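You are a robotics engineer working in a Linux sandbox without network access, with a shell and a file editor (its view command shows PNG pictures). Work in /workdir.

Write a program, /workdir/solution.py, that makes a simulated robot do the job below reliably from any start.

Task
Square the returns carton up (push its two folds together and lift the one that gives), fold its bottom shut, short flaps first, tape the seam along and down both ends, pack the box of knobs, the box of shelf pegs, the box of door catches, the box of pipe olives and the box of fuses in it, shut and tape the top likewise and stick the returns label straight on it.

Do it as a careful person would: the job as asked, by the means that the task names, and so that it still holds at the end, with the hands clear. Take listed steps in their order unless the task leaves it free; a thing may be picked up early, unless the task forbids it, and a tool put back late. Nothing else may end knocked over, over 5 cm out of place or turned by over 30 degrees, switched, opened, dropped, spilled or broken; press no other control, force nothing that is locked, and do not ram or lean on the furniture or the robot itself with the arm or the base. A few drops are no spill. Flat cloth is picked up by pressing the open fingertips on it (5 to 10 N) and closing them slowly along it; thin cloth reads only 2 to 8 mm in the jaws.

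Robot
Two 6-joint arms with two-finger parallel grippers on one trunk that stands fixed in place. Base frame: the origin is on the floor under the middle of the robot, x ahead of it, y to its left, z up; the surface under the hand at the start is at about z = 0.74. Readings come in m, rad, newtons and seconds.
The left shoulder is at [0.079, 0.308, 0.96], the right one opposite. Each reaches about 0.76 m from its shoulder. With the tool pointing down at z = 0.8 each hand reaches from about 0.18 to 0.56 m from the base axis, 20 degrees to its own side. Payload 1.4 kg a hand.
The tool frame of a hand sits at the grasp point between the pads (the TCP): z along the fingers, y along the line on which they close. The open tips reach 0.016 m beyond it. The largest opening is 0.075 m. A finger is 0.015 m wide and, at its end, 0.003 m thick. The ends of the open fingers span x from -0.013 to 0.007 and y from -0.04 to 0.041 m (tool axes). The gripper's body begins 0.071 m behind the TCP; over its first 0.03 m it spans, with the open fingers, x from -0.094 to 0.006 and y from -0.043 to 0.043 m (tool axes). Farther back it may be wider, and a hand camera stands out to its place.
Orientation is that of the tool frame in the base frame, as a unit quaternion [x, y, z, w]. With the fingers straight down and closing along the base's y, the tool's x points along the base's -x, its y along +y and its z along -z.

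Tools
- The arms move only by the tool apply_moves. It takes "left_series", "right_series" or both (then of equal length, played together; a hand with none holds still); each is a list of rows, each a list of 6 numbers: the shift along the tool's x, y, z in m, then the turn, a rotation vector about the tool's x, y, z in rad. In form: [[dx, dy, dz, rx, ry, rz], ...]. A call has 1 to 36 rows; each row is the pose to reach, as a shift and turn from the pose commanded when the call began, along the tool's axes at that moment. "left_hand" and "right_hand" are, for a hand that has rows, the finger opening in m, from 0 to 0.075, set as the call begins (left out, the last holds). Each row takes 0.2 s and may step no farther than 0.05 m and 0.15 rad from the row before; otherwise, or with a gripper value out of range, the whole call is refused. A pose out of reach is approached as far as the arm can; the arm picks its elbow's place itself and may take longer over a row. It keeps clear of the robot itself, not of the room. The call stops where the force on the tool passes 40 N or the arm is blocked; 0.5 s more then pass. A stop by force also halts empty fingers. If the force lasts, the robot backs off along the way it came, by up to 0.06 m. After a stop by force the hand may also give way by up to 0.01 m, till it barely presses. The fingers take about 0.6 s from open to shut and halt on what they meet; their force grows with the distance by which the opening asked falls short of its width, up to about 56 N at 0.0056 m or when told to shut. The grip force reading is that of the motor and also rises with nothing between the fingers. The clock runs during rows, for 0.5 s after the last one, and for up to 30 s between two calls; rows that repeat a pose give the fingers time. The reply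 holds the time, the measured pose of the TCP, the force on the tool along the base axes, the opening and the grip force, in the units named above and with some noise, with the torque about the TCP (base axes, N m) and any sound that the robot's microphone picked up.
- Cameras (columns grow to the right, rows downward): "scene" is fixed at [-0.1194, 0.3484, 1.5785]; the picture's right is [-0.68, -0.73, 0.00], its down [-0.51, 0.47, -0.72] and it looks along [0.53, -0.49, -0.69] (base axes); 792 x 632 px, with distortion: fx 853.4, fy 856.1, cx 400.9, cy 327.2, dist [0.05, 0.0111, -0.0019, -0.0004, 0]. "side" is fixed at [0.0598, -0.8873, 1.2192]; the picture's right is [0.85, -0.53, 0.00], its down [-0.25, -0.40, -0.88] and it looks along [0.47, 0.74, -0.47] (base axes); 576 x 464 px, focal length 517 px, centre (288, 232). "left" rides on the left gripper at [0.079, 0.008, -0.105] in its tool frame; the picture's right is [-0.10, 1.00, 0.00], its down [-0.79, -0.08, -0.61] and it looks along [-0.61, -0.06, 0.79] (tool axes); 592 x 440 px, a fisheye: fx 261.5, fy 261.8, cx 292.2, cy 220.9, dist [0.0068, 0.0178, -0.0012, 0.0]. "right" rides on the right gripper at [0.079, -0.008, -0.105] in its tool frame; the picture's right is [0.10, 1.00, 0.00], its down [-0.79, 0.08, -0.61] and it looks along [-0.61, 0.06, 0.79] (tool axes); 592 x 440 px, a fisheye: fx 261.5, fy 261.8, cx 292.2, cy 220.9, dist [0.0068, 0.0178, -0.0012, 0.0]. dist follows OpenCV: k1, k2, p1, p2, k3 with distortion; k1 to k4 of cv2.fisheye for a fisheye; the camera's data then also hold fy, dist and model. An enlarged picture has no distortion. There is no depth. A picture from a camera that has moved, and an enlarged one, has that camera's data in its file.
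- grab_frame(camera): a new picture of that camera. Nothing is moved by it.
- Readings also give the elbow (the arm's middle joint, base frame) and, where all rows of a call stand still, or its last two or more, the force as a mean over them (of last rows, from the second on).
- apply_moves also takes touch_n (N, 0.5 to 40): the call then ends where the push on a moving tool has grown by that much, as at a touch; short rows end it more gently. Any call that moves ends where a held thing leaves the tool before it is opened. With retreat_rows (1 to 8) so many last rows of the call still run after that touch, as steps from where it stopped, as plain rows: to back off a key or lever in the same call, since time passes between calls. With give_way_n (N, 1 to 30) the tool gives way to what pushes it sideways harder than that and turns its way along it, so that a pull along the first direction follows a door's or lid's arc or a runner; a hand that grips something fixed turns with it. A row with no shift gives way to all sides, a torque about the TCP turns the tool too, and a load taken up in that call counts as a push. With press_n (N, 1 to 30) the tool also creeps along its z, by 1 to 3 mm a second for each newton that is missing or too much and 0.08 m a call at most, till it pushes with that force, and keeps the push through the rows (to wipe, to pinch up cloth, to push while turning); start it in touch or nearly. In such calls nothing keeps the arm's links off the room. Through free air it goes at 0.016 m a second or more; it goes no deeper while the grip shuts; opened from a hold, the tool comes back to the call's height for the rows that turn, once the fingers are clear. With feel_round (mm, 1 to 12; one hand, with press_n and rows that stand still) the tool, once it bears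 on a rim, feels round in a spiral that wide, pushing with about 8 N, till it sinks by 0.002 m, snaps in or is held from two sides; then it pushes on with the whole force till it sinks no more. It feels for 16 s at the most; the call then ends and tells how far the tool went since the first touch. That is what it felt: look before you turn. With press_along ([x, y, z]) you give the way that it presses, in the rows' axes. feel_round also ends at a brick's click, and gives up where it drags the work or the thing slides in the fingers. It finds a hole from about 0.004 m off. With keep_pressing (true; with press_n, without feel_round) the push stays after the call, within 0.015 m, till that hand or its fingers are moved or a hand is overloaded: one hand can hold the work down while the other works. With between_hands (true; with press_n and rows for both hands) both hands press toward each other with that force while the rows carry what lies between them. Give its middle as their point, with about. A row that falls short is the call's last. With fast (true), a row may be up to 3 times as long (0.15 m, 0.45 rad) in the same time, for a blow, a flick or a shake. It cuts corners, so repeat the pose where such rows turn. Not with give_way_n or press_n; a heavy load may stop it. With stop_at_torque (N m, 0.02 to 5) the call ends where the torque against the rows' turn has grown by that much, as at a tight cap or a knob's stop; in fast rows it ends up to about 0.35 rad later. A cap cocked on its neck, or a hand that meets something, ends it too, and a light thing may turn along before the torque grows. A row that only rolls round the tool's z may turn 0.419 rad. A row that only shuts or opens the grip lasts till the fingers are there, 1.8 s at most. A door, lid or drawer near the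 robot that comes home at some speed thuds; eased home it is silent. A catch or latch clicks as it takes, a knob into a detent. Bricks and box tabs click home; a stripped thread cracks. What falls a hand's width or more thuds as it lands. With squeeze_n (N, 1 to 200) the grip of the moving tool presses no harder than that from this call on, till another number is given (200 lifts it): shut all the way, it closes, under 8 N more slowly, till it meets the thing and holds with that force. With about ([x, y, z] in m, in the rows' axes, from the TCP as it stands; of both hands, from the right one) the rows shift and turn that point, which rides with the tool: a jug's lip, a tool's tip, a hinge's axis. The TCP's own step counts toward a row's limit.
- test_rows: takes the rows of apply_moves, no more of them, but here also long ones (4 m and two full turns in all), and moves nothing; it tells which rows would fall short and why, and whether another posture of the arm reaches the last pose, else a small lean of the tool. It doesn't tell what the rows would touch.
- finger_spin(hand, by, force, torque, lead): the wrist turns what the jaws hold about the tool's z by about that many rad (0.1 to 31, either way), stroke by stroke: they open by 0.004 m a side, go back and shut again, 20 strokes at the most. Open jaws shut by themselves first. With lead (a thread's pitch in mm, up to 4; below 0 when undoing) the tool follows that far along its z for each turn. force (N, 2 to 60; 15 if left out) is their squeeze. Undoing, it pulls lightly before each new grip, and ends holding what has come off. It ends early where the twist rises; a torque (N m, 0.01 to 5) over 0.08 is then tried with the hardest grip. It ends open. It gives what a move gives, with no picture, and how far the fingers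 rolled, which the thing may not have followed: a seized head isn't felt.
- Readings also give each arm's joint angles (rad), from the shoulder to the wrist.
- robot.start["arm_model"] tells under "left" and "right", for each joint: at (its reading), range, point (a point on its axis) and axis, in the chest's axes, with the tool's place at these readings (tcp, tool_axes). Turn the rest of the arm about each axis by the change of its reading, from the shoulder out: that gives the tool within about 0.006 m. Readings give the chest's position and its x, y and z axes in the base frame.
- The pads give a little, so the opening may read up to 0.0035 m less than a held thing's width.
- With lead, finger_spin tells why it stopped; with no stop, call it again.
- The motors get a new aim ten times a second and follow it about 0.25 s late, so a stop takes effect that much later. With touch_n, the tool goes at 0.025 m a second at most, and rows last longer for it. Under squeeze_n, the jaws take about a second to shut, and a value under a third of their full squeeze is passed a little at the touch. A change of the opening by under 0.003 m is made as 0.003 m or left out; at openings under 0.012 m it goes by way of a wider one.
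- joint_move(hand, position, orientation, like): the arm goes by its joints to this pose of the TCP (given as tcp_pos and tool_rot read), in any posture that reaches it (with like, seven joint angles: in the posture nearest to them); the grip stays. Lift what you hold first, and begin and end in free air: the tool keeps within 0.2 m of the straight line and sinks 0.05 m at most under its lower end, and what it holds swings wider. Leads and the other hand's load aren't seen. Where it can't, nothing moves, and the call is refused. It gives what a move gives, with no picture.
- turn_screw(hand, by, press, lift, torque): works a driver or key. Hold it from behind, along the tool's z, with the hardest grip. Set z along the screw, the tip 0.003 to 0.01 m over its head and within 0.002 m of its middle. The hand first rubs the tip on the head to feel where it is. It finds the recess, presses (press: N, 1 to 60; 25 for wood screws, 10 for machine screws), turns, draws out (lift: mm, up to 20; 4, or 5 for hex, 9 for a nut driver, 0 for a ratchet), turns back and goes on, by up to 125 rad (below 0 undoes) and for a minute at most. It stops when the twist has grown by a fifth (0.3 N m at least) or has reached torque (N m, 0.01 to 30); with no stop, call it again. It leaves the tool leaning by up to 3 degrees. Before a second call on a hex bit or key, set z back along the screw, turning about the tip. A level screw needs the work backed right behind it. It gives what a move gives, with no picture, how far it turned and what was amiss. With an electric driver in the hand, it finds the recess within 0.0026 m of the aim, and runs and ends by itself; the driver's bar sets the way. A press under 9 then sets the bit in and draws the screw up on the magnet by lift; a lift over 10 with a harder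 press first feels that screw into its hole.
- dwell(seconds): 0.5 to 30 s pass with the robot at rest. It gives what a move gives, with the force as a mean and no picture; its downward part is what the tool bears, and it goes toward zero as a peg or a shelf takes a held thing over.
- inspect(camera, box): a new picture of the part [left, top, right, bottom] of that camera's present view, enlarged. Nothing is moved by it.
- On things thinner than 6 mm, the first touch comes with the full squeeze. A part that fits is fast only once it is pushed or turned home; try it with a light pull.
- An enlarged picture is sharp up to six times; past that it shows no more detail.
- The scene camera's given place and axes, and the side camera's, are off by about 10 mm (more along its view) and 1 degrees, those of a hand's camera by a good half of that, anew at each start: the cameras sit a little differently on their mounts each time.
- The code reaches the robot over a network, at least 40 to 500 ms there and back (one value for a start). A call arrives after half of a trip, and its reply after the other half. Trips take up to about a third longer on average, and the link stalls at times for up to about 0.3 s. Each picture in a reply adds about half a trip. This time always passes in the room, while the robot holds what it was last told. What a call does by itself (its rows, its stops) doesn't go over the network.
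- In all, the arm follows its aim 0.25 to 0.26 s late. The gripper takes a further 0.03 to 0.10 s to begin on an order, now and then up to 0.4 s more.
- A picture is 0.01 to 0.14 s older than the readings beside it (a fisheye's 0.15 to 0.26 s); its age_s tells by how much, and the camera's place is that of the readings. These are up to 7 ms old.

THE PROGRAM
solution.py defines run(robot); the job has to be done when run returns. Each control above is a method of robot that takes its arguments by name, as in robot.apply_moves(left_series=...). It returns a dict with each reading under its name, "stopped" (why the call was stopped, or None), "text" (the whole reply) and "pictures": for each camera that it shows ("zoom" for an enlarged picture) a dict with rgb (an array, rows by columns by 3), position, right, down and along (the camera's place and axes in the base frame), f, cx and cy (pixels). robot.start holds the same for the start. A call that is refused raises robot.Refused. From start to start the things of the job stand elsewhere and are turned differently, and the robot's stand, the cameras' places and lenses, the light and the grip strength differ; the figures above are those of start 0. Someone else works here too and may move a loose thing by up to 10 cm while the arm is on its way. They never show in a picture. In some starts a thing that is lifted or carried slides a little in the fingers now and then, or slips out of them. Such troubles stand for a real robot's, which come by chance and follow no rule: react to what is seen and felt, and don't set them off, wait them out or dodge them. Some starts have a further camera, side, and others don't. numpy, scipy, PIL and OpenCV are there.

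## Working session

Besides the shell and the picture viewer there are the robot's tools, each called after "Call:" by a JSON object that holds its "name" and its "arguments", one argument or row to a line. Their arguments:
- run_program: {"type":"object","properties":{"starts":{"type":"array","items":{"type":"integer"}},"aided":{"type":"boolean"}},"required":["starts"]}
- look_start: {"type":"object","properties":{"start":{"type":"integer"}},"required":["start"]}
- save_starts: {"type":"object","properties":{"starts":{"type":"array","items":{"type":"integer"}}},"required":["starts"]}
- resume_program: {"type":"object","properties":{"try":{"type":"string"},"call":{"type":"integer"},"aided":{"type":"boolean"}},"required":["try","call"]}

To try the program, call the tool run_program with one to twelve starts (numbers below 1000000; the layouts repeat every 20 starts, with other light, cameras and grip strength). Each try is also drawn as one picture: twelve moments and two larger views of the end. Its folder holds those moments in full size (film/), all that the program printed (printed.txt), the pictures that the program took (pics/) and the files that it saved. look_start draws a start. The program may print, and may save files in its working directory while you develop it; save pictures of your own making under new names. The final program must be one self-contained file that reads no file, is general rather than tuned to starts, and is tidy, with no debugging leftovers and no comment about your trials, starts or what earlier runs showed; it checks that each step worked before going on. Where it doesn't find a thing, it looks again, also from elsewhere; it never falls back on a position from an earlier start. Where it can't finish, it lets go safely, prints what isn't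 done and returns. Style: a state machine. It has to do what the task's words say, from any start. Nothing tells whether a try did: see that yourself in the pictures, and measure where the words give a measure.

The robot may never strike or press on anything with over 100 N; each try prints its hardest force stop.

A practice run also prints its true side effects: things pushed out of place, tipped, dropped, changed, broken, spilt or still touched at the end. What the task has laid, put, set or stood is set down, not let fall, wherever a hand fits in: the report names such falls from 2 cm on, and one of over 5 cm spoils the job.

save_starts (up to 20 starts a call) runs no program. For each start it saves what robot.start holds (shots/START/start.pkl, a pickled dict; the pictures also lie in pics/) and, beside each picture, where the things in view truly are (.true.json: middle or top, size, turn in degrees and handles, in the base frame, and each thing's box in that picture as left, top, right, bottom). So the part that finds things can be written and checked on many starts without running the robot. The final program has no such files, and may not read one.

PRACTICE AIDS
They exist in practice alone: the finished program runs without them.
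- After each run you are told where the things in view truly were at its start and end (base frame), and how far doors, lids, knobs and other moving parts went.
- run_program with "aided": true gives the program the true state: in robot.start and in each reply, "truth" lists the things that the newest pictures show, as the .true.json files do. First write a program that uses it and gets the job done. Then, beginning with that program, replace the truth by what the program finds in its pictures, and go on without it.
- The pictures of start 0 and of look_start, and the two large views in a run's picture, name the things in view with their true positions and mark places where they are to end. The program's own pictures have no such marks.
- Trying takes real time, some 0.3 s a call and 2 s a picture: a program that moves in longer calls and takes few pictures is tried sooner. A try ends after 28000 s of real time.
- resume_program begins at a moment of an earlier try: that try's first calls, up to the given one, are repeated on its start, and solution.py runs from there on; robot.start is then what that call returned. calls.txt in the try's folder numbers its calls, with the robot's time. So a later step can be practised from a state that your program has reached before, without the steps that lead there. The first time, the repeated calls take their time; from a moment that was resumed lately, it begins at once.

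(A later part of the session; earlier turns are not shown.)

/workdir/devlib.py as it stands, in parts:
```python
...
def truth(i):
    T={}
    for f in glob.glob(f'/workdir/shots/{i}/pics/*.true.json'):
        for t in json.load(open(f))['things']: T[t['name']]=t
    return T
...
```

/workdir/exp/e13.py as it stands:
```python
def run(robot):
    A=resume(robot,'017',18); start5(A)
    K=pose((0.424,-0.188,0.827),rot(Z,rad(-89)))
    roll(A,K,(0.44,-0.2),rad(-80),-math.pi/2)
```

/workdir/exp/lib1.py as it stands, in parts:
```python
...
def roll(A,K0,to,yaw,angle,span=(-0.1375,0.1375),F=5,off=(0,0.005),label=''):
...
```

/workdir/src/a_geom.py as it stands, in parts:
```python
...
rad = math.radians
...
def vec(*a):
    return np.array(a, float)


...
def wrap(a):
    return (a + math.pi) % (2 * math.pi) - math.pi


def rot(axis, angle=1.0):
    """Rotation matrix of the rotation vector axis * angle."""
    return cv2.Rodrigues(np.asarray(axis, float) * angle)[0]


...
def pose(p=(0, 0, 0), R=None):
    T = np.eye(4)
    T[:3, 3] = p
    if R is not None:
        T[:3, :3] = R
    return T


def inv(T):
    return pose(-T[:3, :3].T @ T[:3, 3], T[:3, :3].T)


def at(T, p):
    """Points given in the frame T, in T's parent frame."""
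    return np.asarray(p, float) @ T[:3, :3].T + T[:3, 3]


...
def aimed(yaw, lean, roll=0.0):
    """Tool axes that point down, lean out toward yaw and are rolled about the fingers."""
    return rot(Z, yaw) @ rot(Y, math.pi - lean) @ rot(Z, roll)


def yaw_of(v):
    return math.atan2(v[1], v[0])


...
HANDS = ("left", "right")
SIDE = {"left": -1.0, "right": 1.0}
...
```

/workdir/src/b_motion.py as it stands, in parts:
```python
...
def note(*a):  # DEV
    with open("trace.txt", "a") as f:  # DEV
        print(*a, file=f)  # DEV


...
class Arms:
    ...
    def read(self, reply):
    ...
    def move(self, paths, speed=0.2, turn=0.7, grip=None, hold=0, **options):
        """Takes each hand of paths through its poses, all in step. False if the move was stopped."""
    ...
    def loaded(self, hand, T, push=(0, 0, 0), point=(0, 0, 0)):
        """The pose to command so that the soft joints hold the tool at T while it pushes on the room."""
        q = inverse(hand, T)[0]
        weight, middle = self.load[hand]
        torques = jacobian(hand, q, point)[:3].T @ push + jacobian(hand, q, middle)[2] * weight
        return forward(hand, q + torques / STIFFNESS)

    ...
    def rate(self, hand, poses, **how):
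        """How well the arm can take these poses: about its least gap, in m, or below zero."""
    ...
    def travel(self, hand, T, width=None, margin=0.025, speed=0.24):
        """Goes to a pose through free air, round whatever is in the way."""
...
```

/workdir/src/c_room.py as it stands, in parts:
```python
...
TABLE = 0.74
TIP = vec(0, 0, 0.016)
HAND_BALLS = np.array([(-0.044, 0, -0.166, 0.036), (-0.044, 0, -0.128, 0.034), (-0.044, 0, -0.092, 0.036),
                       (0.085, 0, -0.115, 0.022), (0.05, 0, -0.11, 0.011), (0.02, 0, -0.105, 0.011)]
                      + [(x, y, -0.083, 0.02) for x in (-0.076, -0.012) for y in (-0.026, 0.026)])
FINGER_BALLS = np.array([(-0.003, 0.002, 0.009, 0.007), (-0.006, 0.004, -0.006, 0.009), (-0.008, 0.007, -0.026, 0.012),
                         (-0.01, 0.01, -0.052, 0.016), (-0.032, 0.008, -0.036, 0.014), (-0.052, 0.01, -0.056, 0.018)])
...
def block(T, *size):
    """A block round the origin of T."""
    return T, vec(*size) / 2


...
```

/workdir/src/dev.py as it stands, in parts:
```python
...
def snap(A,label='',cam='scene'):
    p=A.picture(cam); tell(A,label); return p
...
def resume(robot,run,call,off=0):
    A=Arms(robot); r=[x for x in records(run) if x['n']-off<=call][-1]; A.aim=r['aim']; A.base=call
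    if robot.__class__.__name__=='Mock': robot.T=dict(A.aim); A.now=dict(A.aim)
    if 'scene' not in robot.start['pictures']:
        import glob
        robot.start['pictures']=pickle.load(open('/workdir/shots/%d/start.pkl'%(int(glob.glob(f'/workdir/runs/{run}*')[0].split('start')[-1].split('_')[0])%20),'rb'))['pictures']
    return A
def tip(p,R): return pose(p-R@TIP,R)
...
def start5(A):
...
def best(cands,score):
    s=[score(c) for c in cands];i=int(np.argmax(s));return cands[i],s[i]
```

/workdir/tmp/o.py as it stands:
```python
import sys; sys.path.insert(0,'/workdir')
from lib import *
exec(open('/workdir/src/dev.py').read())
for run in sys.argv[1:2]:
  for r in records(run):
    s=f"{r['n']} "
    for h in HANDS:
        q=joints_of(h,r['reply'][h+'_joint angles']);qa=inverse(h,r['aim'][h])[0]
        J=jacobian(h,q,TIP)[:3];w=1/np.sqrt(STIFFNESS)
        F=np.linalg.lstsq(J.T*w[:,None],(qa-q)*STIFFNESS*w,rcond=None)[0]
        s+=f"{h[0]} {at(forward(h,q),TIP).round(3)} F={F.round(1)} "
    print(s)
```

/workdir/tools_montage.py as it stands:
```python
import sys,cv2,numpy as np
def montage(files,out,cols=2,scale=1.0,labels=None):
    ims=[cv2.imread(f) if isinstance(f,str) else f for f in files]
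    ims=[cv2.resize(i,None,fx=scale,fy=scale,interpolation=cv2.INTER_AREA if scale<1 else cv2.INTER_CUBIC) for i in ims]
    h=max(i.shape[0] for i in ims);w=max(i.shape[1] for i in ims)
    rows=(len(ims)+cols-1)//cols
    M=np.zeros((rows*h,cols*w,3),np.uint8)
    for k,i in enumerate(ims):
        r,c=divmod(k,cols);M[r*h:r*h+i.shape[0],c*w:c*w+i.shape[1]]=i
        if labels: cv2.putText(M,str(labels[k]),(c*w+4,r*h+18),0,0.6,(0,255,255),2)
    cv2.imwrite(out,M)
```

```bash
cd /workdir && cat src/c_room.py src/d_gun.py src/dev.py exp/lib1.py exp/e13.py mk.sh st.sh tr.sh m.py
```

```text
# ----------------------------------------------------------------------------
# Keeping clear. The arms are chains of balls, the things in the room are blocks.
# ----------------------------------------------------------------------------
TABLE = 0.74
TIP = vec(0, 0, 0.016)
HAND_BALLS = np.array([(-0.044, 0, -0.166, 0.036), (-0.044, 0, -0.128, 0.034), (-0.044, 0, -0.092, 0.036),
                       (0.085, 0, -0.115, 0.022), (0.05, 0, -0.11, 0.011), (0.02, 0, -0.105, 0.011)]
                      + [(x, y, -0.083, 0.02) for x in (-0.076, -0.012) for y in (-0.026, 0.026)])
FINGER_BALLS = np.array([(-0.003, 0.002, 0.009, 0.007), (-0.006, 0.004, -0.006, 0.009), (-0.008, 0.007, -0.026, 0.012),
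                         (-0.01, 0.01, -0.052, 0.016), (-0.032, 0.008, -0.036, 0.014), (-0.052, 0.01, -0.056, 0.018)])
UPPER, FORE, WRIST, BODY, FINGERS = slice(0, 6), slice(6, 11), slice(11, 13), slice(13, 23), slice(23, 35)
NO_BALLS = np.zeros((0, 4))


def block(T, *size):
    """A block round the origin of T."""
    return T, vec(*size) / 2


def balls_of(hand, Q, width, held=NO_BALLS):
    """Middles and radii of the balls of an arm, and of what it holds, for rows of joint angles."""
    Q = np.atleast_2d(Q)
    out = np.column_stack([np.cos(Q[:, 0]), np.sin(Q[:, 0]), 0 * Q[:, 0]])
    across = np.cross(Z, out)

    def link(a):
        return out * np.sin(a)[:, None] + Z * np.cos(a)[:, None]

    pitch = Q[:, 1:4].sum(1)
    shoulder = SHOULDER[hand] + SHOULDER_OUT * out
    elbow = shoulder + UPPER_ARM * link(Q[:, 1])
    wrist = elbow + FOREARM * link(Q[:, 1] + Q[:, 2] - FOREARM_BEND)
    centre = wrist + WRIST_LINK * link(pitch)
    under = link(pitch + math.pi / 2)
    c5, s5, c6, s6 = (f(Q[:, i])[:, None] for i in (4, 5) for f in (np.cos, np.sin))
    z, side = c5 * link(pitch) - s5 * across, s5 * link(pitch) + c5 * across
    R = np.stack([c6 * under + s6 * side, c6 * side - s6 * under, z], 1)
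    finger = FINGER_BALLS + (0, width / 2, 0, 0)
    tool = np.vstack([HAND_BALLS, finger, finger * (1, -1, 1, 1), held])
    arm = [shoulder + (elbow - shoulder) * s for s in np.linspace(0, 1, 6)]
    arm += [elbow + (wrist - elbow) * s for s in np.linspace(0.2, 1, 5)]
    arm += [centre - 0.062 * under, (wrist + centre) / 2 - 0.03 * under]
    middles = np.concatenate([np.stack(arm, 1), centre[:, None] + (tool[:, :3] + WRIST_TO_TCP) @ R], 1)
    return middles, np.concatenate([[0.042] * 6, [0.038] * 5, [0.036] * 2, tool[:, 3]])


def off_blocks(P, blocks):
    """Distance from points to the nearest of some blocks, below zero inside."""
    least = np.full(P.shape[:-1], np.inf)
    for T, half in blocks:
        d = np.abs((P - T[:3, 3]) @ T[:3, :3]) - half
        least = np.minimum(least, np.linalg.norm(np.maximum(d, 0), axis=-1) + np.minimum(d.max(-1), 0))
    return least


def off_balls(P, radii, middles, sizes):
    """For each posture, the least gap between two sets of balls."""
    d = np.linalg.norm(P[:, :, None] - middles[:, None], axis=-1) - radii[:, None] - sizes
    return d.min((1, 2))


class Room:
    """What is known to stand in the way."""

    def __init__(self):
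        self.things = {"robot": [block(pose((0.03, 0, 0.6)), 0.24, 0.9, 0.58), block(pose((-0.05, 0, 1.2)), 0.1, 0.1, 1)],
                       "table": [block(pose((0.7, 0, TABLE - 0.1)), 1.2, 3, 0.2)]}

    def blocks(self, but=()):
        return [b for name, blocks in self.things.items() if name not in but for b in blocks]

    def clearance(self, hand, Q, width, held=NO_BALLS, other=None, touching=()):
        """The least gap of each posture. The fingers and what they hold may meet the things named in touching."""
        P, radii = balls_of(hand, Q, width, held)
        moving = slice(FORE.start - 3, None)
        least = (off_blocks(P[:, moving], self.blocks(touching)) - radii[moving]).min(1)
        if touching:
            arm = slice(moving.start, FINGERS.start)
            touched = [b for name in touching for b in self.things.get(name, [])]
            least = np.minimum(least, (off_blocks(P[:, arm], touched) - radii[arm]).min(1))
        least = np.minimum(least, off_balls(P[:, BODY.start:], radii[BODY.start:], P[:, :4], radii[:4]))
        if len(held):
            ends = slice(FINGERS.stop, None)
            least = np.minimum(least, off_balls(P[:, ends], radii[ends], P[:, :FORE.stop], radii[:FORE.stop]))
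        if other is not None:
            least = np.minimum(least, off_balls(P, radii, *other))
        return least


def joint_line(a, b, step=0.04):
    return np.linspace(a, b, 2 + int(np.abs(b - a).max() / step))


def route(start, goal, clearance, margin):
    """Corners of a way through joint space that keeps the margin, but for near its two ends; or None."""
    ends = np.array([start, goal])
    at_ends = np.minimum(clearance(ends) - 0.002, margin)
    weight = vec(1, 1, 0.8, 0.5, 0.4, 0.25)

    def length(a, b):
        return np.linalg.norm((a - b) * weight, axis=-1)

    def free(a, b):
        Q = joint_line(a, b)
        need = np.minimum(margin, (at_ends + 0.06 * length(Q[:, None], ends)).min(1))
        return bool((clearance(Q) >= need).all())

    if free(start, goal):
        return [start, goal]
    rng = np.random.default_rng(0)
    trees = [([start], [-1]), ([goal], [-1])]

    def branch(tree, i):
        return [] if i < 0 else branch(tree, tree[1][i]) + [tree[0][i]]

    for turn in range(1500):
        grown, other = trees[turn % 2], trees[1 - turn % 2]
        wish = ends[rng.integers(2)] + rng.normal(size=6) * rng.choice([0.15, 0.4, 0.9])
        wish = np.clip(wish, JOINT_LOW + 0.08, JOINT_HIGH - (0.08, 0.08, 0.08, 0.08, 0.2, 0.08))
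        i = int(np.argmin(length(np.array(grown[0]), wish)))
        new = grown[0][i] + (wish - grown[0][i]) * min(1.0, 0.4 / length(wish, grown[0][i]))
        if not free(grown[0][i], new):
            continue
        grown[0].append(new)
        grown[1].append(i)
        j = int(np.argmin(length(np.array(other[0]), new)))
        if free(new, other[0][j]):
            way = branch(grown, len(grown[0]) - 1) + branch(other, j)[::-1]
            way = way if turn % 2 == 0 else way[::-1]
            for _ in range(40):
                if len(way) < 3:
                    break
                i, j = np.sort(rng.choice(len(way) - 1, 2, replace=False))
                a, b = (way[k] + (way[k + 1] - way[k]) * rng.choice([0, rng.random(), 1]) for k in (i, j))
                if free(a, b):
                    way = way[:i + 1] + [a, b] + way[j + 1:]
                    way = [q for k, q in enumerate(way) if k == 0 or length(q, way[k - 1]) > 1e-9]
            return way
    return None


# ----------------------------------------------------------------------------
# The tape gun. Its frame: origin in the roller's middle, x from the handle to the roller,
# y toward the roll, z up when it lies on its side plate.
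# ----------------------------------------------------------------------------
GUN_HEIGHT = 0.029
ROLLER = 0.012
HANDLE_Y = 0.0335


def gun_at_work(p, way, tilt):
    """The gun with its roller at p and its handle leading along way, raised by tilt."""
    x = -(way * math.cos(tilt) + Z * math.sin(tilt))
    y = Z * math.cos(tilt) - way * math.sin(tilt)
    return pose(p, np.column_stack([x, y, np.cross(x, y)]))


def handle_grip(along, lean, side=1):
    """The tool in the gun's frame, leaning toward the roller, its camera on the roller's side or (-1) not."""
    return pose((along, HANDLE_Y, 0), axes(vec(math.sin(lean), 0, -math.cos(lean)), x=side * X))


np.set_printoptions(suppress=True, linewidth=200)
def tell(A, label=''):
    T=A.truth; c=T.get('returns carton',{})
    s=f"== {label} [{A.calls()}] carton {c.get('centre')} yaw {c.get('yaw')} tilt {c.get('tilt')} inside {T.get('returns carton inside',{}).get('top')} |"
    for n,t in T.items():
        if 'now' in t: s+=' '+''.join(w[0] for w in n.split()[2:]).replace('f','f')+f"={t['now']:.0f}"
    note(s)
def snap(A,label='',cam='scene'):
    p=A.picture(cam); tell(A,label); return p
def zoom_at(A,cam,P,size,label=''):
    c=A.robot.start['pictures'].get(cam) or A.picture(cam)
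    d=np.asarray(P)-c['position'];z=d@c['along'];u=c['cx']+c['f']*(d@c['right'])/z;v=c['cy']+c['f']*(d@c['down'])/z;r=c['f']*size/z/2
    h,w=c['rgb'].shape[:2]
    p=A.picture(cam,[max(0,u-r*w/h),max(0,v-r),min(w,u+r*w/h),min(h,v+r)]); tell(A,label); return p
def records(run):
    import glob
    out=[]
    with open(sorted(glob.glob(f'/workdir/runs/{run}*/log.pkl'),key=len)[0],'rb') as f:
        while True:
            try: out.append(pickle.load(f))
            except EOFError: return out
def resume(robot,run,call,off=0):
    A=Arms(robot); r=[x for x in records(run) if x['n']-off<=call][-1]; A.aim=r['aim']; A.base=call
    if robot.__class__.__name__=='Mock': robot.T=dict(A.aim); A.now=dict(A.aim)
    if 'scene' not in robot.start['pictures']:
        import glob
        robot.start['pictures']=pickle.load(open('/workdir/shots/%d/start.pkl'%(int(glob.glob(f'/workdir/runs/{run}*')[0].split('start')[-1].split('_')[0])%20),'rb'))['pictures']
    return A
def tip(p,R): return pose(p-R@TIP,R)
def variant():
    import os
    try: return int(os.getcwd().split('start')[-1].split('_')[0])//20
    except ValueError: return 0
BOXES=['box of knobs','box of shelf pegs','box of door catches','box of pipe olives','box of fuses']
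def true_room(A,T):
    for n in BOXES:
        if n in T: A.room.things[n]=[block(pose(T[n]['centre'],rot(Z,rad(T[n]['yaw']))),*T[n]['size'])]
    if 'returns label' in T:
        t=T['returns label'];A.room.things['feeder']=[block(pose(vec(*t['centre'][:2],0.778),rot(Z,rad(t['yaw'])))@pose((0,0.012,0)),0.12,0.15,0.076)]
def start5(A):
    import pickle,json,glob
    T={}
    for f in glob.glob('/workdir/shots/5/pics/*.true.json'):
        for t in json.load(open(f))['things']: T[t['name']]=t
    true_room(A,T)
    A.room.things['card']=[block(pose((0.8,-0.3,0.9)),0.24,0.5,0.32)]
    G0=pose(R=rot(Z,rad(10))); G0[:3,3]=vec(0.36,-0.649,0.769)-at(G0,(-0.235,0.0335,0))
    A.room.things['gun']=[block(G0@pose((-0.14,0.05,0)),0.31,0.125,0.058)]
    return G0
def best(cands,score):
    s=[score(c) for c in cands];i=int(np.argmax(s));return cands[i],s[i]
def square(A,o,yaw):
    u=heading(yaw); v=np.cross(Z,u)
    def lean(k,out,x): return axes(u*math.sin(rad(k))+v*out-Z*math.cos(rad(k)),x=x)
    def poses(a,F,shift=0,down=None,off=0):
        D=o+(0.12+shift)*u+Z*0.0036; Af=D-0.24*u
        C=D+0.17*(u*math.cos(rad(a))+Z*math.sin(rad(a)))
        R=lean(np.interp(a,[2,20,45,90,120],[-2,-2,10,32,38]),0.1,-v)
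        d=unit(Af-C) if down is None else -u*math.cos(rad(down))-Z*math.sin(rad(down))
        deep=np.interp(a,[2,14,45,100],[0.006,0.012,0.02,0.028]);p=C-R[:,1]*(0.003+0.2*deep+off)+R[:,2]*deep
        L=tip(Af-(0.004+off)*u+Z*np.interp(a,[45,70],[0.003,0.012]),lean(np.interp(a,[14,100],[25,45]),0.2,-v))
        return A.loaded('left',L,-d@u*F*u-Z*np.interp(a,[30,60],[3,0]),TIP),A.loaded('right',tip(p,R),d*F,TIP)
    def go(P,**k): return A.move({'left':[p[0] for p in P],'right':[p[1] for p in P]},**k)
    L,R=poses(2,0,off=0.014)
    A.travel('left',shifted(L,0.035*Z),0);A.travel('right',shifted(R,0.03*Z),0)
    go([(L,shifted(R,-0.008*Z))],speed=0.05)
    go([poses(2,3)],speed=0.05);go([poses(2,16)],speed=0.06,turn=0.3)
    def Fa(a): return min(16,0.5/(0.1*math.sin(rad(min(a,65)))))
    def sh(a): return np.interp(a,[70,105],[0,0.03])
    def dn(a): return None if a<60 else a/2.4+np.interp(a,[60,105],[0,25])
    last=2
    for a in (45,105):
        go([poses(b,Fa(b),sh(b),dn(b)) for b in np.linspace(last,a,24)[1:]],speed=0.05);last=a
        snap(A,f'arc {a}','side')
    A.move({'left':[shifted(A.now['left'],-0.02*u+0.02*Z),shifted(A.now['left'],-0.13*u+0.13*Z)]},speed=0.1)
    A.move({'right':[poses(b,6,0.03,75)[1] for b in range(105,138,4)]},speed=0.05,hold=20)
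    snap(A,'overbent','side')
    A.move({'right':[poses(b,np.interp(b,[90,136],[0,6]),0.03,75)[1] for b in range(137,86,-4)]},speed=0.05)
    A.move({'right':shifted(A.aim['right'],0.04*Z+0.03*u)},speed=0.05)
    snap(A,'free','side'); A.robot.dwell(seconds=2); snap(A,'later','scene')
def true_frame(A):
    c=A.truth['returns carton'];u=heading(rad(c['yaw']));w=A.truth.get('returns carton left wall') or A.truth['returns carton right wall'];a=rad(w['now'])
    return pose(vec(*c['centre'])+0.085*(u*math.cos(a)+Z*math.sin(a)),rot(Z,rad(c['yaw'])))
def roll(A,K0,to,yaw,angle,span=(-0.1375,0.1375),F=5,off=(0,0.005),label=''):
    corners=np.array([(0,v,w) for v in span for w in(-0.087,0.087)]);mid=vec(0,(span[0]+span[1])/2,0)
    yaw0=yaw_of(K0[:3,0])
    def K(s,th,up=0):
        R=rot(Z,s*wrap(yaw-yaw0))@K0[:3,:3]@rot(X,th)
        return pose(vec(*(K0[:2,3]*(1-s)+np.array(to)*s),TABLE+up-(corners@R.T)[:,2].min()),R)
    path=[K(0,0),K(0,0,0.025),K(1,0,0.025)]+[K(1,t,0.025) for t in np.linspace(0,angle,12)[1:]]+[K(1,angle)]
    def L(c,k,o=0): return k@tip(vec(-0.123-o,*off),rot(X,c[0])@axes(X,y=Z)@rot(Y,c[1]))
    def R(c,k,o=0): return tip(at(k,(0.125+o,*off)),aimed(*c))
    def body(k): A.room.things['carton']=[block(k@pose(mid),0.244,span[1]-span[0],0.174)]
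    def sc(h,f,c):
        r=[]
        for k in path[::2]:
            body(k);r.append(A.rate(h,[f(c,k)],touching=('carton',),other=None,width=0.07 if h=='left' else 0))
            if r[-1]<-0.5: break
        return min(r)
    cl,s=best([(rad(a),rad(b)) for a in range(-180,180,15) for b in range(-50,51,10)],lambda c:min(sc('left',L,c),0.03)-0.003*abs(c[1]));note('== left',np.degrees(cl),s)
    cr,s=best([(rad(y),rad(l),rad(r)) for y in range(20,110,15) for l in range(30,91,15) for r in range(-180,180,45)],lambda c:sc('right',R,c));note('== right',np.degrees(cr),s)
    body(K0)
    A.travel('right',R(cr,path[0],0.035),0);A.travel('left',L(cl,path[0],0.035),0.07)
    def both(k,F,W): return A.loaded('left',L(cl,k),k[:3,0]*F+Z*W,TIP),A.loaded('right',R(cr,k),-k[:3,0]*F+Z*W,TIP)
    def go(ks,F=F,W=0.55,**o):
        P=[both(k,F,W) for k in ks];return A.move({'left':[p[0] for p in P],'right':[p[1] for p in P]},**o)
    go(path[:1],0,0,speed=0.06);go(path[:1],W=0,speed=0.06);snap(A,'squeezed','side')
    for i,j in((1,2),(2,3),(3,5),(5,7),(7,10),(10,14)):
        go(path[i:j],speed=0.08,turn=0.5);snap(A,'turned','left');c=A.truth.get('returns carton')
        if c and c['centre'][2]<0.745 and j>3: snap(A,'lost','side');return
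    go(path[-1:],W=-0.5,speed=0.04);go(path[-1:],0,0,speed=0.04)
    A.move({'left':L(cl,path[-1],0.04),'right':R(cr,path[-1],0.04)},speed=0.08);snap(A,'stood','side')
    body(path[-1]);return path[-1]
def run(robot):
    A=resume(robot,'017',18); start5(A)
    K=pose((0.424,-0.188,0.827),rot(Z,rad(-89)))
    roll(A,K,(0.44,-0.2),rad(-80),-math.pi/2)
#!/bin/bash
# usage: mk.sh exp.py   -> solution.py = library + dev helpers + experiment
cd /workdir; cat src/[a-y]_*.py src/dev.py "$@" > solution.py && python3 -m py_compile solution.py
#!/bin/bash
# st.sh RUN N : tips, forces and truth lines
cd /workdir; date; python3 tmp/o.py $1 | tail -${2:-15}; ./tr.sh $1 400 400| grep "==\|stopped\|hand" | sed 's/inside.*|//; s/ [a-z][bt]f=-*[01]\b//g; s/ [rl] p=.*w=[0-9.]* |//' | cut -c1-160 | tail -${3:-12}
#!/bin/bash
# tr.sh [run] [tail lines] : dev trace of a run
d=$(ls -dt /workdir/runs/${1}* | head -1); tail -n ${2:-40} $d/trace.txt | cut -c1-${3:-210}
#!/usr/bin/env python3
# m.py [-r run] [-s scale] [-c cols] picnumbers... -> tmp/a.png
import sys,glob,argparse
sys.path.insert(0,'/workdir')
from tools_montage import *
ap=argparse.ArgumentParser();ap.add_argument('-r',default=None);ap.add_argument('-s',type=float,default=0.6);ap.add_argument('-c',type=int,default=3);ap.add_argument('-o',default='a');ap.add_argument('-k',default='');ap.add_argument('-l',type=int,default=0);ap.add_argument('n',nargs='*')
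a=ap.parse_args()
run=sorted(glob.glob(f'/workdir/runs/{a.r or ""}*'))[-1]
fs=sorted(glob.glob(run+'/pics/*.png'),key=lambda f:int(f.split('/')[-1].split('_')[0]))
if a.n: fs=[f for n in a.n for f in fs if int(f.split('/')[-1].split('_')[0])==int(n)]
else: fs=[f for f in fs if not f.split('/')[-1].startswith('000')]
fs=[f for f in fs if a.k in f.split('/')[-1]]
if a.l: fs=fs[-a.l:]
montage(fs,f'/workdir/tmp/{a.o}.png',a.c,a.s,[f.split('/')[-1][:-4] for f in fs]);print(run,len(fs))
```

View /workdir/start0/pics/000_scene.png

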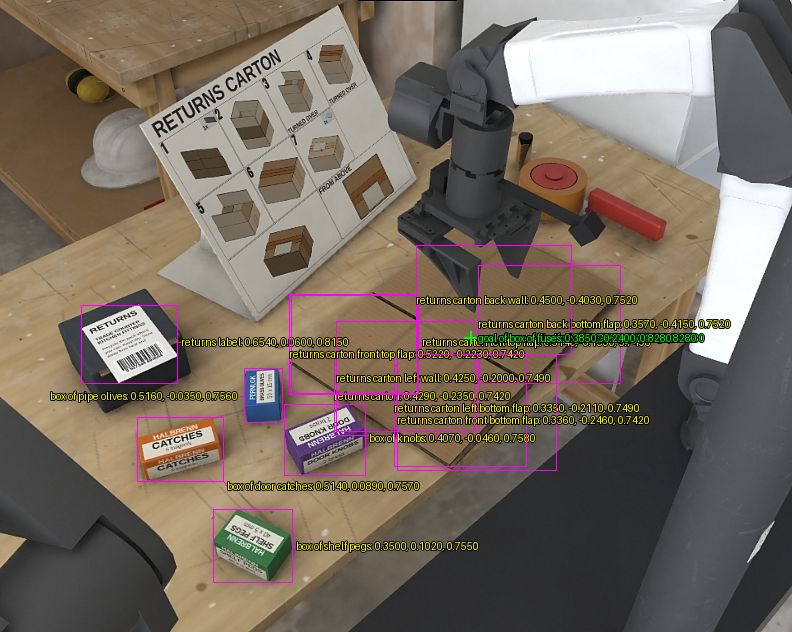

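```bash
cd /workdir && ls runs/017_start5 runs/017_start5/pics runs/017_start5/film; nproc; free -g; python3 - <<'E'
import json,glob
T={}
for f in glob.glob('/workdir/shots/5/pics/*.true.json'):
    for t in json.load(open(f))['things']: T[t['name']]=t
for n,t in T.items(): print({k:v for k,v in t.items() if k!='box'})
E
```

```text
runs/017_start5:
calls.txt
film
film.png
log.pkl
pics
printed.txt
solution.py
trace.txt

runs/017_start5/film:
00_0s.png
01_7s.png
02_12s.png
03_19s.png
04_30s.png
05_37s.png
06_42s.png
07_47s.png
08_53s.png
09_61s.png
10_66s.png
11_66s.png

runs/017_start5/pics:
000_left.json
000_left.png
000_right.json
000_right.png
000_scene.json
000_scene.png
000_side.json
000_side.png
009_side.json
009_side.png
012_side.json
012_side.png
017_side.json
017_side.png
021_side.json
021_side.png
023_scene.json
023_scene.png
030_side.json
030_side.png
033_side.json
033_side.png
037_side.json
037_side.png
038_scene.json
038_scene.png
2
               total        used        free      shared  buff/cache   available
Mem:               3           0           3           0           0           3
Swap:              0           0           0
{'name': 'returns carton', 'centre': [0.425, -0.195, 0.742], 'size': [0.24, 0.101, 0.004], 'yaw': -90.0, 'tilt': 0, 'foot_top_z': [0.74, 0.743]}
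{'name': 'box of knobs', 'centre': [0.269, 0.078, 0.758], 'size': [0.085, 0.045, 0.036], 'yaw': -95.0, 'tilt': 0, 'foot_top_z': [0.74, 0.776]}
{'name': 'returns carton inside', 'top': [0.38, -0.195, 0.828], 'size': [0.228, 0.158], 'yaw': -90.0}
{'name': 'box of shelf pegs', 'centre': [0.381, 0.075, 0.755], 'size': [0.07, 0.045, 0.03], 'yaw': -163.0, 'tilt': 0, 'foot_top_z': [0.74, 0.77]}
{'name': 'box of door catches', 'centre': [0.388, 0.18, 0.757], 'size': [0.09, 0.04, 0.034], 'yaw': 10.0, 'tilt': 0, 'foot_top_z': [0.74, 0.774]}
{'name': 'box of pipe olives', 'centre': [0.635, -0.014, 0.756], 'size': [0.06, 0.042, 0.032], 'yaw': 130.0, 'tilt': 0, 'foot_top_z': [0.74, 0.772]}
{'name': 'box of fuses', 'centre': [0.55, -0.007, 0.754], 'size': [0.065, 0.04, 0.028], 'yaw': 2.0, 'tilt': 0, 'foot_top_z': [0.74, 0.768]}
{'name': 'returns label', 'centre': [0.53, 0.105, 0.815], 'size': [0.076, 0.114, 0.0], 'yaw': -90.0, 'tilt': 0, 'foot_top_z': [0.814, 0.816]}
{'name': 'returns carton left bottom flap', 'centre': [0.335, -0.16, 0.749], 'handles': [[0.3, -0.187, 0.75]], 'moves': 'turns', 'axis': [0.0, -1.0, 0.03], 'pivot': [0.378, -0.16, 0.749], 'now': 0.0, 'shut_open': [90.0, 0.0]}
{'name': 'returns carton front bottom flap', 'centre': [0.331, -0.195, 0.742], 'handles': [[0.296, -0.156, 0.742]], 'moves': 'turns', 'axis': [0.0, 1.0, 0.0], 'pivot': [0.374, -0.195, 0.742], 'now': 0.0, 'shut_open': [90.0, 0.0]}
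{'name': 'returns carton left wall', 'centre': [0.425, -0.16, 0.749], 'moves': 'turns', 'axis': [-1.0, 0.0, 0.0], 'pivot': [0.425, -0.245, 0.75], 'now': 2.0, 'shut_open': [90.0, 0.0]}
{'name': 'returns carton back bottom flap', 'centre': [0.331, -0.365, 0.752], 'handles': [[0.296, -0.404, 0.752]], 'moves': 'turns', 'axis': [0.0, -1.0, 0.0], 'pivot': [0.374, -0.365, 0.752], 'now': 0.0, 'shut_open': [90.0, 0.0]}
{'name': 'returns carton right bottom flap', 'centre': [0.335, -0.4, 0.745], 'handles': [[0.3, -0.373, 0.744]], 'moves': 'turns', 'axis': [0.0, 1.0, -0.03], 'pivot': [0.378, -0.4, 0.745], 'now': -0.0, 'shut_open': [90.0, 0.0]}
{'name': 'returns carton back wall', 'centre': [0.425, -0.365, 0.752], 'moves': 'turns', 'axis': [-1.0, 0.0, 0.0], 'pivot': [0.425, -0.485, 0.75], 'now': 178.0, 'shut_open': [90.0, 0.0]}
{'name': 'returns carton left top flap', 'centre': [0.515, -0.16, 0.749], 'handles': [[0.55, -0.16, 0.749]], 'moves': 'turns', 'axis': [0.0, 1.0, -0.03], 'pivot': [0.472, -0.16, 0.749], 'now': 0.0, 'shut_open': [90.0, 0.0]}
{'name': 'returns carton front top flap', 'centre': [0.519, -0.195, 0.742], 'handles': [[0.554, -0.195, 0.742]], 'moves': 'turns', 'axis': [0.0, -1.0, 0.0], 'pivot': [0.476, -0.195, 0.742], 'now': 0.0, 'shut_open': [90.0, 0.0]}
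```

```bash
cd /workdir && python3 - <<'E'
import re
s=open('src/c_room.py').read()
s=s.replace('''FINGER_BALLS = np.array([(-0.003, 0.002, 0.009, 0.007), (-0.006, 0.004, -0.006, 0.009), (-0.008, 0.007, -0.026, 0.012),
                         (-0.01, 0.01, -0.052, 0.016), (-0.032, 0.008, -0.036, 0.014), (-0.052, 0.01, -0.056, 0.018)])
UPPER, FORE, WRIST, BODY, FINGERS = slice(0, 6), slice(6, 11), slice(11, 13), slice(13, 23), slice(23, 35)
''','''FINGER_BALLS = np.repeat([(-0.052, 0.01, -0.056, 0.018), (-0.032, 0.008, -0.036, 0.014), (-0.01, 0.01, -0.052, 0.016),
                          (-0.008, 0.007, -0.026, 0.012), (-0.006, 0.004, -0.006, 0.009), (-0.003, 0.002, 0.009, 0.007)],
                         2, axis=0)
FORE, BODY, FINGERS, TIPS = slice(6, 11), slice(13, 23), slice(23, 35), slice(29, 35)
''')
s=s.replace('''    finger = FINGER_BALLS + (0, width / 2, 0, 0)
    tool = np.vstack([HAND_BALLS, finger, finger * (1, -1, 1, 1), held])
''','''    fingers = FINGER_BALLS + (0, width / 2, 0, 0)
    fingers[1::2, 1] *= -1
    tool = np.vstack([HAND_BALLS, fingers, held])
''')
s=s.replace("The fingers and what they hold may","The fingertips and what they hold may").replace("arm = slice(moving.start, FINGERS.start)","arm = slice(moving.start, TIPS.start)")
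open('src/c_room.py','w').write(s)
s=open('exp/lib1.py').read()
s=s[:s.index('def roll(')]
s+='''def pivot(A,K0,to,yaw,angle,pin,span=(-0.1375,0.1375),F=3.5,steps=((0,4),(4,8),(8,13))):
    corners=np.array([(0,v,w) for v in span for w in(-0.087,0.087)]);mid=vec(0,(span[0]+span[1])/2,0)
    yaw0=yaw_of(K0[:3,0])
    def K(s,up=0):
        R=rot(Z,s*wrap(yaw-yaw0))@K0[:3,:3]@rot(X,s*angle)
        return pose(vec(*(K0[:2,3]*(1-s)+np.array(to)*s),TABLE+up-(corners@R.T)[:,2].min()),R)
    path=[K(s,0.006*min(1,4*s)) for s in np.linspace(0,1,13)]
    def H(h,c,k,o=0):
        n=-SIDE[h]*k[:3,0]
        return tip(at(k,(SIDE[h]*(0.125+o),*pin)),aimed(yaw_of(n)+c[0],c[1],c[2]))
    def body(k): A.room.things['carton']=[block(k@pose(mid),0.244,span[1]-span[0],0.174)]
    def sc(h,c):
        r=[]
        for k in path[::4]:
            body(k);r.append(A.rate(h,[H(h,c,k)],touching=('carton',),other=None,width=0))
            if r[-1]<-0.5: break
        return min(r)
    c={}
    for h in HANDS:
        A.room.things['table']=[block(pose((0.7,0,TABLE-0.1)),1.2,3,0.2)]
        c[h],s=best([(rad(y),rad(l),rad(r)) for y in range(-45,46,15) for l in range(30,76,10) for r in range(-180,180,30)],lambda c:min(sc(h,c),0.022)+0.01*math.cos(c[0])*math.sin(c[1]));note('==',h,np.degrees(c[h]),s)
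    body(K0)
    for h in HANDS[::-1]: A.travel(h,H(h,c[h],path[0],0.025),0)
    slack={h:0 for h in HANDS}
    def go(ks,F=F,W=0.4,**o):
        return A.move({h:[A.loaded(h,H(h,c[h],k,slack[h]),-SIDE[h]*k[:3,0]*F+Z*W,TIP) for k in ks] for h in HANDS},**o)
    go(path[:1],W=0,speed=0.05)
    out={h:SIDE[h]*at(inv(K0),at(A.now[h],TIP))[0]-0.125 for h in HANDS};note('== out',out)
    for h in HANDS: slack[h]=sum(out.values())/2
    snap(A,'squeezed','side')
    for i,j in steps:
        go(path[i:j],speed=0.06,turn=0.5);snap(A,'turned','side');t=A.truth.get('returns carton')
    go([K(1)],W=-0.3,speed=0.04);go([K(1)],0,0,speed=0.04)
    A.move({h:H(h,c[h],K(1),0.04) for h in HANDS},speed=0.08);snap(A,'stood','side')
    body(path[-1]);return K(1)
'''
open('exp/lib1.py','w').write(s)
open('exp/e14.py','w').write('''def run(robot):
    A=resume(robot,'017',18); start5(A)
    K=pose((0.424,-0.188,0.827),rot(Z,rad(-89)))
    pivot(A,K,(0.42,-0.2),rad(-85),-math.pi/2,(-0.033,-0.05))
''')
E
./mk.sh exp/lib1.py exp/e14.py && time python3 mock.py 5 | tail; cat tmp/mock/trace.txt | cut -c1-200
```

```text
sim time 16.3 calls 14
== left [ 30.  50. -90.] 0.028634139481689382
== right [-30.  60.  60.] 0.0295
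    [18] t=3.1 r p=[ 0.387 -0.351  0.785] e=[-0. -0.  0.] a=[-0. -0.  0.] F=[0 0 0] w=0.0
    [19] t=4.6 l p=[ 0.382 -0.028  0.787] e=[0. 0. 0.] a=[ 0.  0. -0.] F=[0 0 0] w=0.0
    [20] t=6.3 l p=[ 0.381 -0.066  0.8  ] e=[0. 0. 0.] a=[ 0.  0. -0.] F=[0 0 0] w=0.0 r p=[ 0.38  -0.313  0.789] e=[-0. -0. -0.] a=[ 0. -0.  0.] F=[0 0 0] w=0.0
== out {'left': np.float64(-0.013742720026326052), 'right': np.float64(-0.012899724205578611)}
== squeezed [21] carton [0.425, -0.195, 0.742] yaw -90.0 tilt 0 inside [0.38, -0.195, 0.828] | lbf=0 fbf=0 lw=2 bbf=0 rbf=-0 bw=178 ltf=0 ftf=0
    [22] t=9.0 l p=[ 0.363 -0.085  0.872] e=[ 0.  0. -0.] a=[-0.  0. -0.] F=[0 0 0] w=0.0 r p=[ 0.365 -0.305  0.859] e=[-0. -0.  0.] a=[-0. -0.  0.] F=[0 0 0] w=0.0
== turned [23] carton [0.425, -0.195, 0.742] yaw -90.0 tilt 0 inside [0.38, -0.195, 0.828] | lbf=0 fbf=0 lw=2 bbf=0 rbf=-0 bw=178 ltf=0 ftf=0
    [24] t=11.1 l p=[ 0.348 -0.09   0.931] e=[0. 0. 0.] a=[-0.  0. -0.] F=[0 0 0] w=0.0 r p=[ 0.357 -0.311  0.918] e=[-0. -0.  0.] a=[-0.  0.  0.] F=[0 0 0] w=0.0
== turned [25] carton [0.425, -0.195, 0.742] yaw -90.0 tilt 0 inside [0.38, -0.195, 0.828] | lbf=0 fbf=0 lw=2 bbf=0 rbf=-0 bw=178 ltf=0 ftf=0
    [26] t=12.4 l p=[ 0.353 -0.097  0.944] e=[0. 0. 0.] a=[-0.  0. -0.] F=[0 0 0] w=0.0 r p=[ 0.369 -0.317  0.931] e=[-0. -0.  0.] a=[-0.  0.  0.] F=[0 0 0] w=0.0
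== turned [27] carton [0.425, -0.195, 0.742] yaw -90.0 tilt 0 inside [0.38, -0.195, 0.828] | lbf=0 fbf=0 lw=2 bbf=0 rbf=-0 bw=178 ltf=0 ftf=0
    [28] t=13.5 l p=[ 0.351 -0.094  0.932] e=[-0.  0. -0.] a=[-0. -0. -0.] F=[0 0 0] w=0.0 r p=[ 0.369 -0.317  0.922] e=[-0. -0.  0.] a=[-0.  0.  0.] F=[0 0 0] w=0.0
    [29] t=14.8 l p=[ 0.353 -0.083  0.921] e=[-0. -0.  0.] a=[ 0. -0. -0.] F=[0 0 0] w=0.0 r p=[ 0.374 -0.328  0.919] e=[-0. -0.  0.] a=[-0.  0.  0.] F=[0 0 0] w=0.0
    [30] t=16.3 l p=[ 0.349 -0.03   0.921] e=[ 0. -0.  0.] a=[ 0. -0. -0.] F=[0 0 0] w=0.0 r p=[ 0.379 -0.381  0.919] e=[-0. -0.  0.] a=[-0.  0.  0.] F=[0 0 0] w=0.0
== stood [31] carton [0.425, -0.195, 0.742] yaw -90.0 tilt 0 inside [0.38, -0.195, 0.828] | lbf=0 fbf=0 lw=2 bbf=0 rbf=-0 bw=178 ltf=0 ftf=0
real	0m2.019s
user	0m1.798s
sys	0m0.177s
```

Call:
{"name": "resume_program", "arguments": {
  "try": "017_start5",
  "call": 18,
  "aided": true
}}

```text
start 5: the program ran to its end; ended at 61 s after 14 calls; force stops 0; side effects: none; picture: runs/019_start5/film.png
truly, at the start (base frame, m): returns carton middle [0.425, -0.195, 0.742], turned -90.0 degrees; box of knobs middle [0.269, 0.078, 0.758], turned -95.0 degrees; returns carton inside top [0.38, -0.195, 0.828], turned -90.0 degrees; box of shelf pegs middle [0.381, 0.075, 0.755], turned -163.0 degrees; box of door catches middle [0.388, 0.18, 0.757], turned 10.0 degrees; box of pipe olives middle [0.635, -0.014, 0.756], turned 130.0 degrees; box of fuses middle [0.55, -0.007, 0.754], turned 2.0 degrees; returns label middle [0.53, 0.105, 0.815], turned -90.0 degrees; returns carton left bottom flap middle [0.335, -0.16, 0.749], turned to 0.0 degrees (shut 90.0, open 0.0); returns carton front bottom flap middle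 [0.331, -0.195, 0.742], turned to 0.0 degrees (shut 90.0, open 0.0); returns carton left wall middle [0.425, -0.16, 0.749], turned to 2.0 degrees (shut 90.0, open 0.0); returns carton back bottom flap middle [0.331, -0.365, 0.752], turned to 0.0 degrees (shut 90.0, open 0.0); returns carton right bottom flap middle [0.335, -0.4, 0.745], turned to -0.0 degrees (shut 90.0, open 0.0); returns carton back wall middle [0.425, -0.365, 0.752], turned to 178.0 degrees (shut 90.0, open 0.0); returns carton left top flap middle [0.515, -0.16, 0.749], turned to 0.0 degrees (shut 90.0, open 0.0); returns carton front top flap middle [0.519, -0.195, 0.742], turned to 0.0 degrees (shut 90.0, open 0.0)
truly, at the end (base frame, m): returns carton middle [0.403, -0.159, 0.742], turned -89.0 degrees; box of knobs middle [0.269, 0.078, 0.758], turned -95.0 degrees; box of shelf pegs middle [0.381, 0.075, 0.755], turned -163.0 degrees; box of door catches middle [0.388, 0.18, 0.757], turned 10.0 degrees; box of pipe olives middle [0.635, -0.014, 0.756], turned 130.0 degrees; box of fuses middle [0.55, -0.007, 0.754], turned 2.0 degrees; returns label middle [0.53, 0.105, 0.815], turned -90.0 degrees; returns carton left bottom flap middle [0.311, -0.06, 0.827], turned to 0.0 degrees (shut 90.0, open 0.0); returns carton left wall middle [0.401, -0.058, 0.827], turned to 75.9 degrees (shut 90.0, open 0.0); returns carton right wall middle [0.406, -0.301, 0.826], turned to 75.9 degrees (shut 90.0, open 0.0); returns carton right bottom flap middle [0.316, -0.303, 0.826], turned to -0.0 degrees (shut 90.0, open 0.0); returns carton right top flap middle [0.496, -0.299, 0.826], turned to -0.0 degrees (shut 90.0, open 0.0); returns carton left top flap middle [0.491, -0.056, 0.827], turned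 to 0.0 degrees (shut 90.0, open 0.0); returns carton back wall middle [0.404, -0.2, 0.91], turned to 104.1 degrees (shut 90.0, open 0.0); returns carton back bottom flap middle [0.31, -0.202, 0.91], turned to 0.1 degrees (shut 90.0, open 0.0); returns carton back top flap middle [0.498, -0.198, 0.91], turned to 0.4 degrees (shut 90.0, open 0.0)
truly, parts that move: returns carton left bottom flap turns from 90 (shut) to 0 (open) degrees: 0 at the start, 0 to 0 on the way, 0 at the end; returns carton front bottom flap turns from 90 (shut) to 0 (open) degrees: 0 at the start, 0 to 0 on the way, 0 at the end; returns carton left wall turns from 90 (shut) to 0 (open) degrees: 2 at the start, 2 to 86 on the way, 75.9 at the end; returns carton back bottom flap turns from 90 (shut) to 0 (open) degrees: 0 at the start, 0 to 0.1 on the way, 0.1 at the end; returns carton right bottom flap turns from 90 (shut) to 0 (open) degrees: -0 at the start, -0 to -0 on the way, -0 at the end; returns carton back wall turns from 90 (shut) to 0 (open) degrees: 178 at the start, 94 to 178 on the way, 104.1 at the end; returns carton left top flap turns from 90 (shut) to 0 (open) degrees: 0 at the start, 0 to 0 on the way, 0 at the end; returns carton front top flap turns from 90 (shut) to 0 (open) degrees: 0 at the start, 0 to 0 on the way, 0 at the end
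```

```bash
cd /workdir && ./tr.sh 019 30 230; ./st.sh 019 20 0; ./m.py -r 019 -s 0.8
```

```text
== left [ 30.  50. -90.] 0.028634139481689382
== right [-30.  60.  60.] 0.0295
    [19] t=46.6 r p=[ 0.388 -0.351  0.787] e=[ 1. -0.  2.] a=[-0.8 -0.   0.4] F=[ 1.  0. -0.] w=0.0
    [20] t=48.2 l p=[ 0.384 -0.029  0.793] e=[ 2. -1.  6.] a=[-0.3 -0.7 -0.7] F=[ 1. -0.  2.] w=0.0
    [21] t=49.9 l p=[ 0.382 -0.053  0.794] e=[ 0. 13. -7.] a=[1.7 0.6 1. ] F=[-1.  5.  1.] w=0.0 r p=[ 0.385 -0.328  0.782] e=[  5. -14.  -8.] a=[-2.5 -1.6 -0.5] F=[ 0. -5. -2.] w=0.0
== out {'left': np.float64(1.8001409941875712e-05), 'right': np.float64(0.0019064215569895016)}
== squeezed [22] carton [0.427, -0.18, 0.742] yaw -88.0 tilt 0 inside [0.382, -0.181, 0.828] | rw=81 lw=81 lbf=0 rbf=-0 rtf=-0 ltf=0 fbf=0 bw=99
    [23] t=52.8 l p=[ 0.366 -0.069  0.87 ] e=[ 3.  1. -2.] a=[ 0.  -0.4  0.1] F=[ 2. -1. -1.] w=0.0 r p=[ 0.362 -0.32   0.848] e=[ -4.  -1. -11.] a=[-1.3  0.9  0.2] F=[ 1.  0. -2.] w=0.0
== turned [24] carton [0.411, -0.166, 0.769] yaw -92.0 tilt 13 inside None | rw=58 lbf=0 rbf=-0 lw=58 rtf=-0 bw=122 bbf=-0 fbf=0 ltf=0
    [25] t=55.4 l p=[ 0.348 -0.072  0.921] e=[ 0.  4. -9.] a=[ 0.9  0.3 -0.1] F=[-1.  2. -1.] w=0.0 r p=[ 0.357 -0.326  0.91 ] e=[-1. -1. -8.] a=[-1.1  0.5  0.3] F=[-1.  1. -1.] w=0.0
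== turned [26] carton [0.401, -0.159, 0.772] yaw -91.0 tilt 15 inside [0.357, -0.137, 0.856] | rw=60 rbf=-0 lbf=0 lw=60 bw=120 rtf=-0 bbf=-0 ltf=0
    [27] t=57.0 l p=[ 0.35  -0.078  0.938] e=[-2.  4. -6.] a=[ 0.5  0.4 -0.3] F=[-2.  2. -0.] w=0.0 r p=[ 0.37  -0.333  0.929] e=[-1. -2. -2.] a=[-1.3 -0.1 -0.2] F=[-2.  1. -0.] w=0.0
== turned [28] carton [0.403, -0.159, 0.742] yaw -89.0 tilt 0 inside None | rw=79 lbf=0 lw=79 rbf=-0 bbf=0 bw=101 rtf=-0 ltf=0 btf=0
    [29] t=58.5 l p=[ 0.35  -0.08   0.937] e=[0. 0. 5.] a=[-0.6 -0.5 -0.2] F=[1. 0. 1.] w=0.0 r p=[ 0.369 -0.333  0.924] e=[-1. -1.  2.] a=[-0.4  0.2 -0.2] F=[-0.  0.  0.] w=0.0
    [30] t=59.6 l p=[ 0.353 -0.075  0.932] e=[ 1. -6. 11.] a=[-1.9 -1.3 -0.6] F=[-1. -1.  0.] w=0.0 r p=[ 0.372 -0.338  0.922] e=[-3.  4.  4.] a=[ 1.2  0.8 -0.3] F=[-1.  1.  2.] w=0.0
    [31] t=61.0 l p=[ 0.352 -0.034  0.923] e=[ 3. -4.  2.] a=[-0.4 -0.6  0.3] F=[ 1. -2.  0.] w=0.0 r p=[ 0.379 -0.377  0.922] e=[0. 4. 4.] a=[ 0.1 -0.  -0.2] F=[-2.  2.  1.] w=0.0
== stood [32] carton [0.403, -0.159, 0.742] yaw -89.0 tilt 0 inside None | lbf=0 lw=76 rw=76 rbf=-0 rtf=-0 ltf=0 bw=104 bbf=0 btf=0
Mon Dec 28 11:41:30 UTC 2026
19 l [0.424 0.056 0.875] F=[-0.8  1.4  1.8] r [ 0.394 -0.339  0.779] F=[ 0.2  0.3 -0.6] 
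20 l [ 0.39  -0.04   0.783] F=[ 1.3 -2.6 -2.9] r [ 0.394 -0.339  0.778] F=[ 0.   0.3 -0.5] 
21 l [ 0.388 -0.064  0.783] F=[ 2.2 -7.5 -3.9] r [ 0.392 -0.316  0.774] F=[0.3 4.  0.6] 
23 l [ 0.372 -0.08   0.861] F=[-1.   0.9  1. ] r [ 0.368 -0.307  0.841] F=[-0.1 -1.3  3.7] 
25 l [ 0.354 -0.083  0.912] F=[-0.8  0.8  1.7] r [ 0.363 -0.313  0.902] F=[-0.4 -1.2  2.9] 
27 l [ 0.357 -0.088  0.928] F=[ 0.8 -1.9 -0.3] r [ 0.376 -0.32   0.921] F=[0.4 0.9 0.1] 
29 l [ 0.357 -0.091  0.928] F=[ 1.2 -2.3 -1.9] r [ 0.375 -0.319  0.917] F=[ 0.8  1.1 -1.1] 
30 l [ 0.361 -0.085  0.922] F=[ 0.4  0.2 -1.4] r [ 0.378 -0.326  0.914] F=[ 0.7 -0.7 -0.8] 
31 l [ 0.359 -0.044  0.912] F=[-2.2  4.1  2.5] r [ 0.385 -0.365  0.914] F=[-0.3 -1.1 -0.4] 
/workdir/runs/019_start5 6
```

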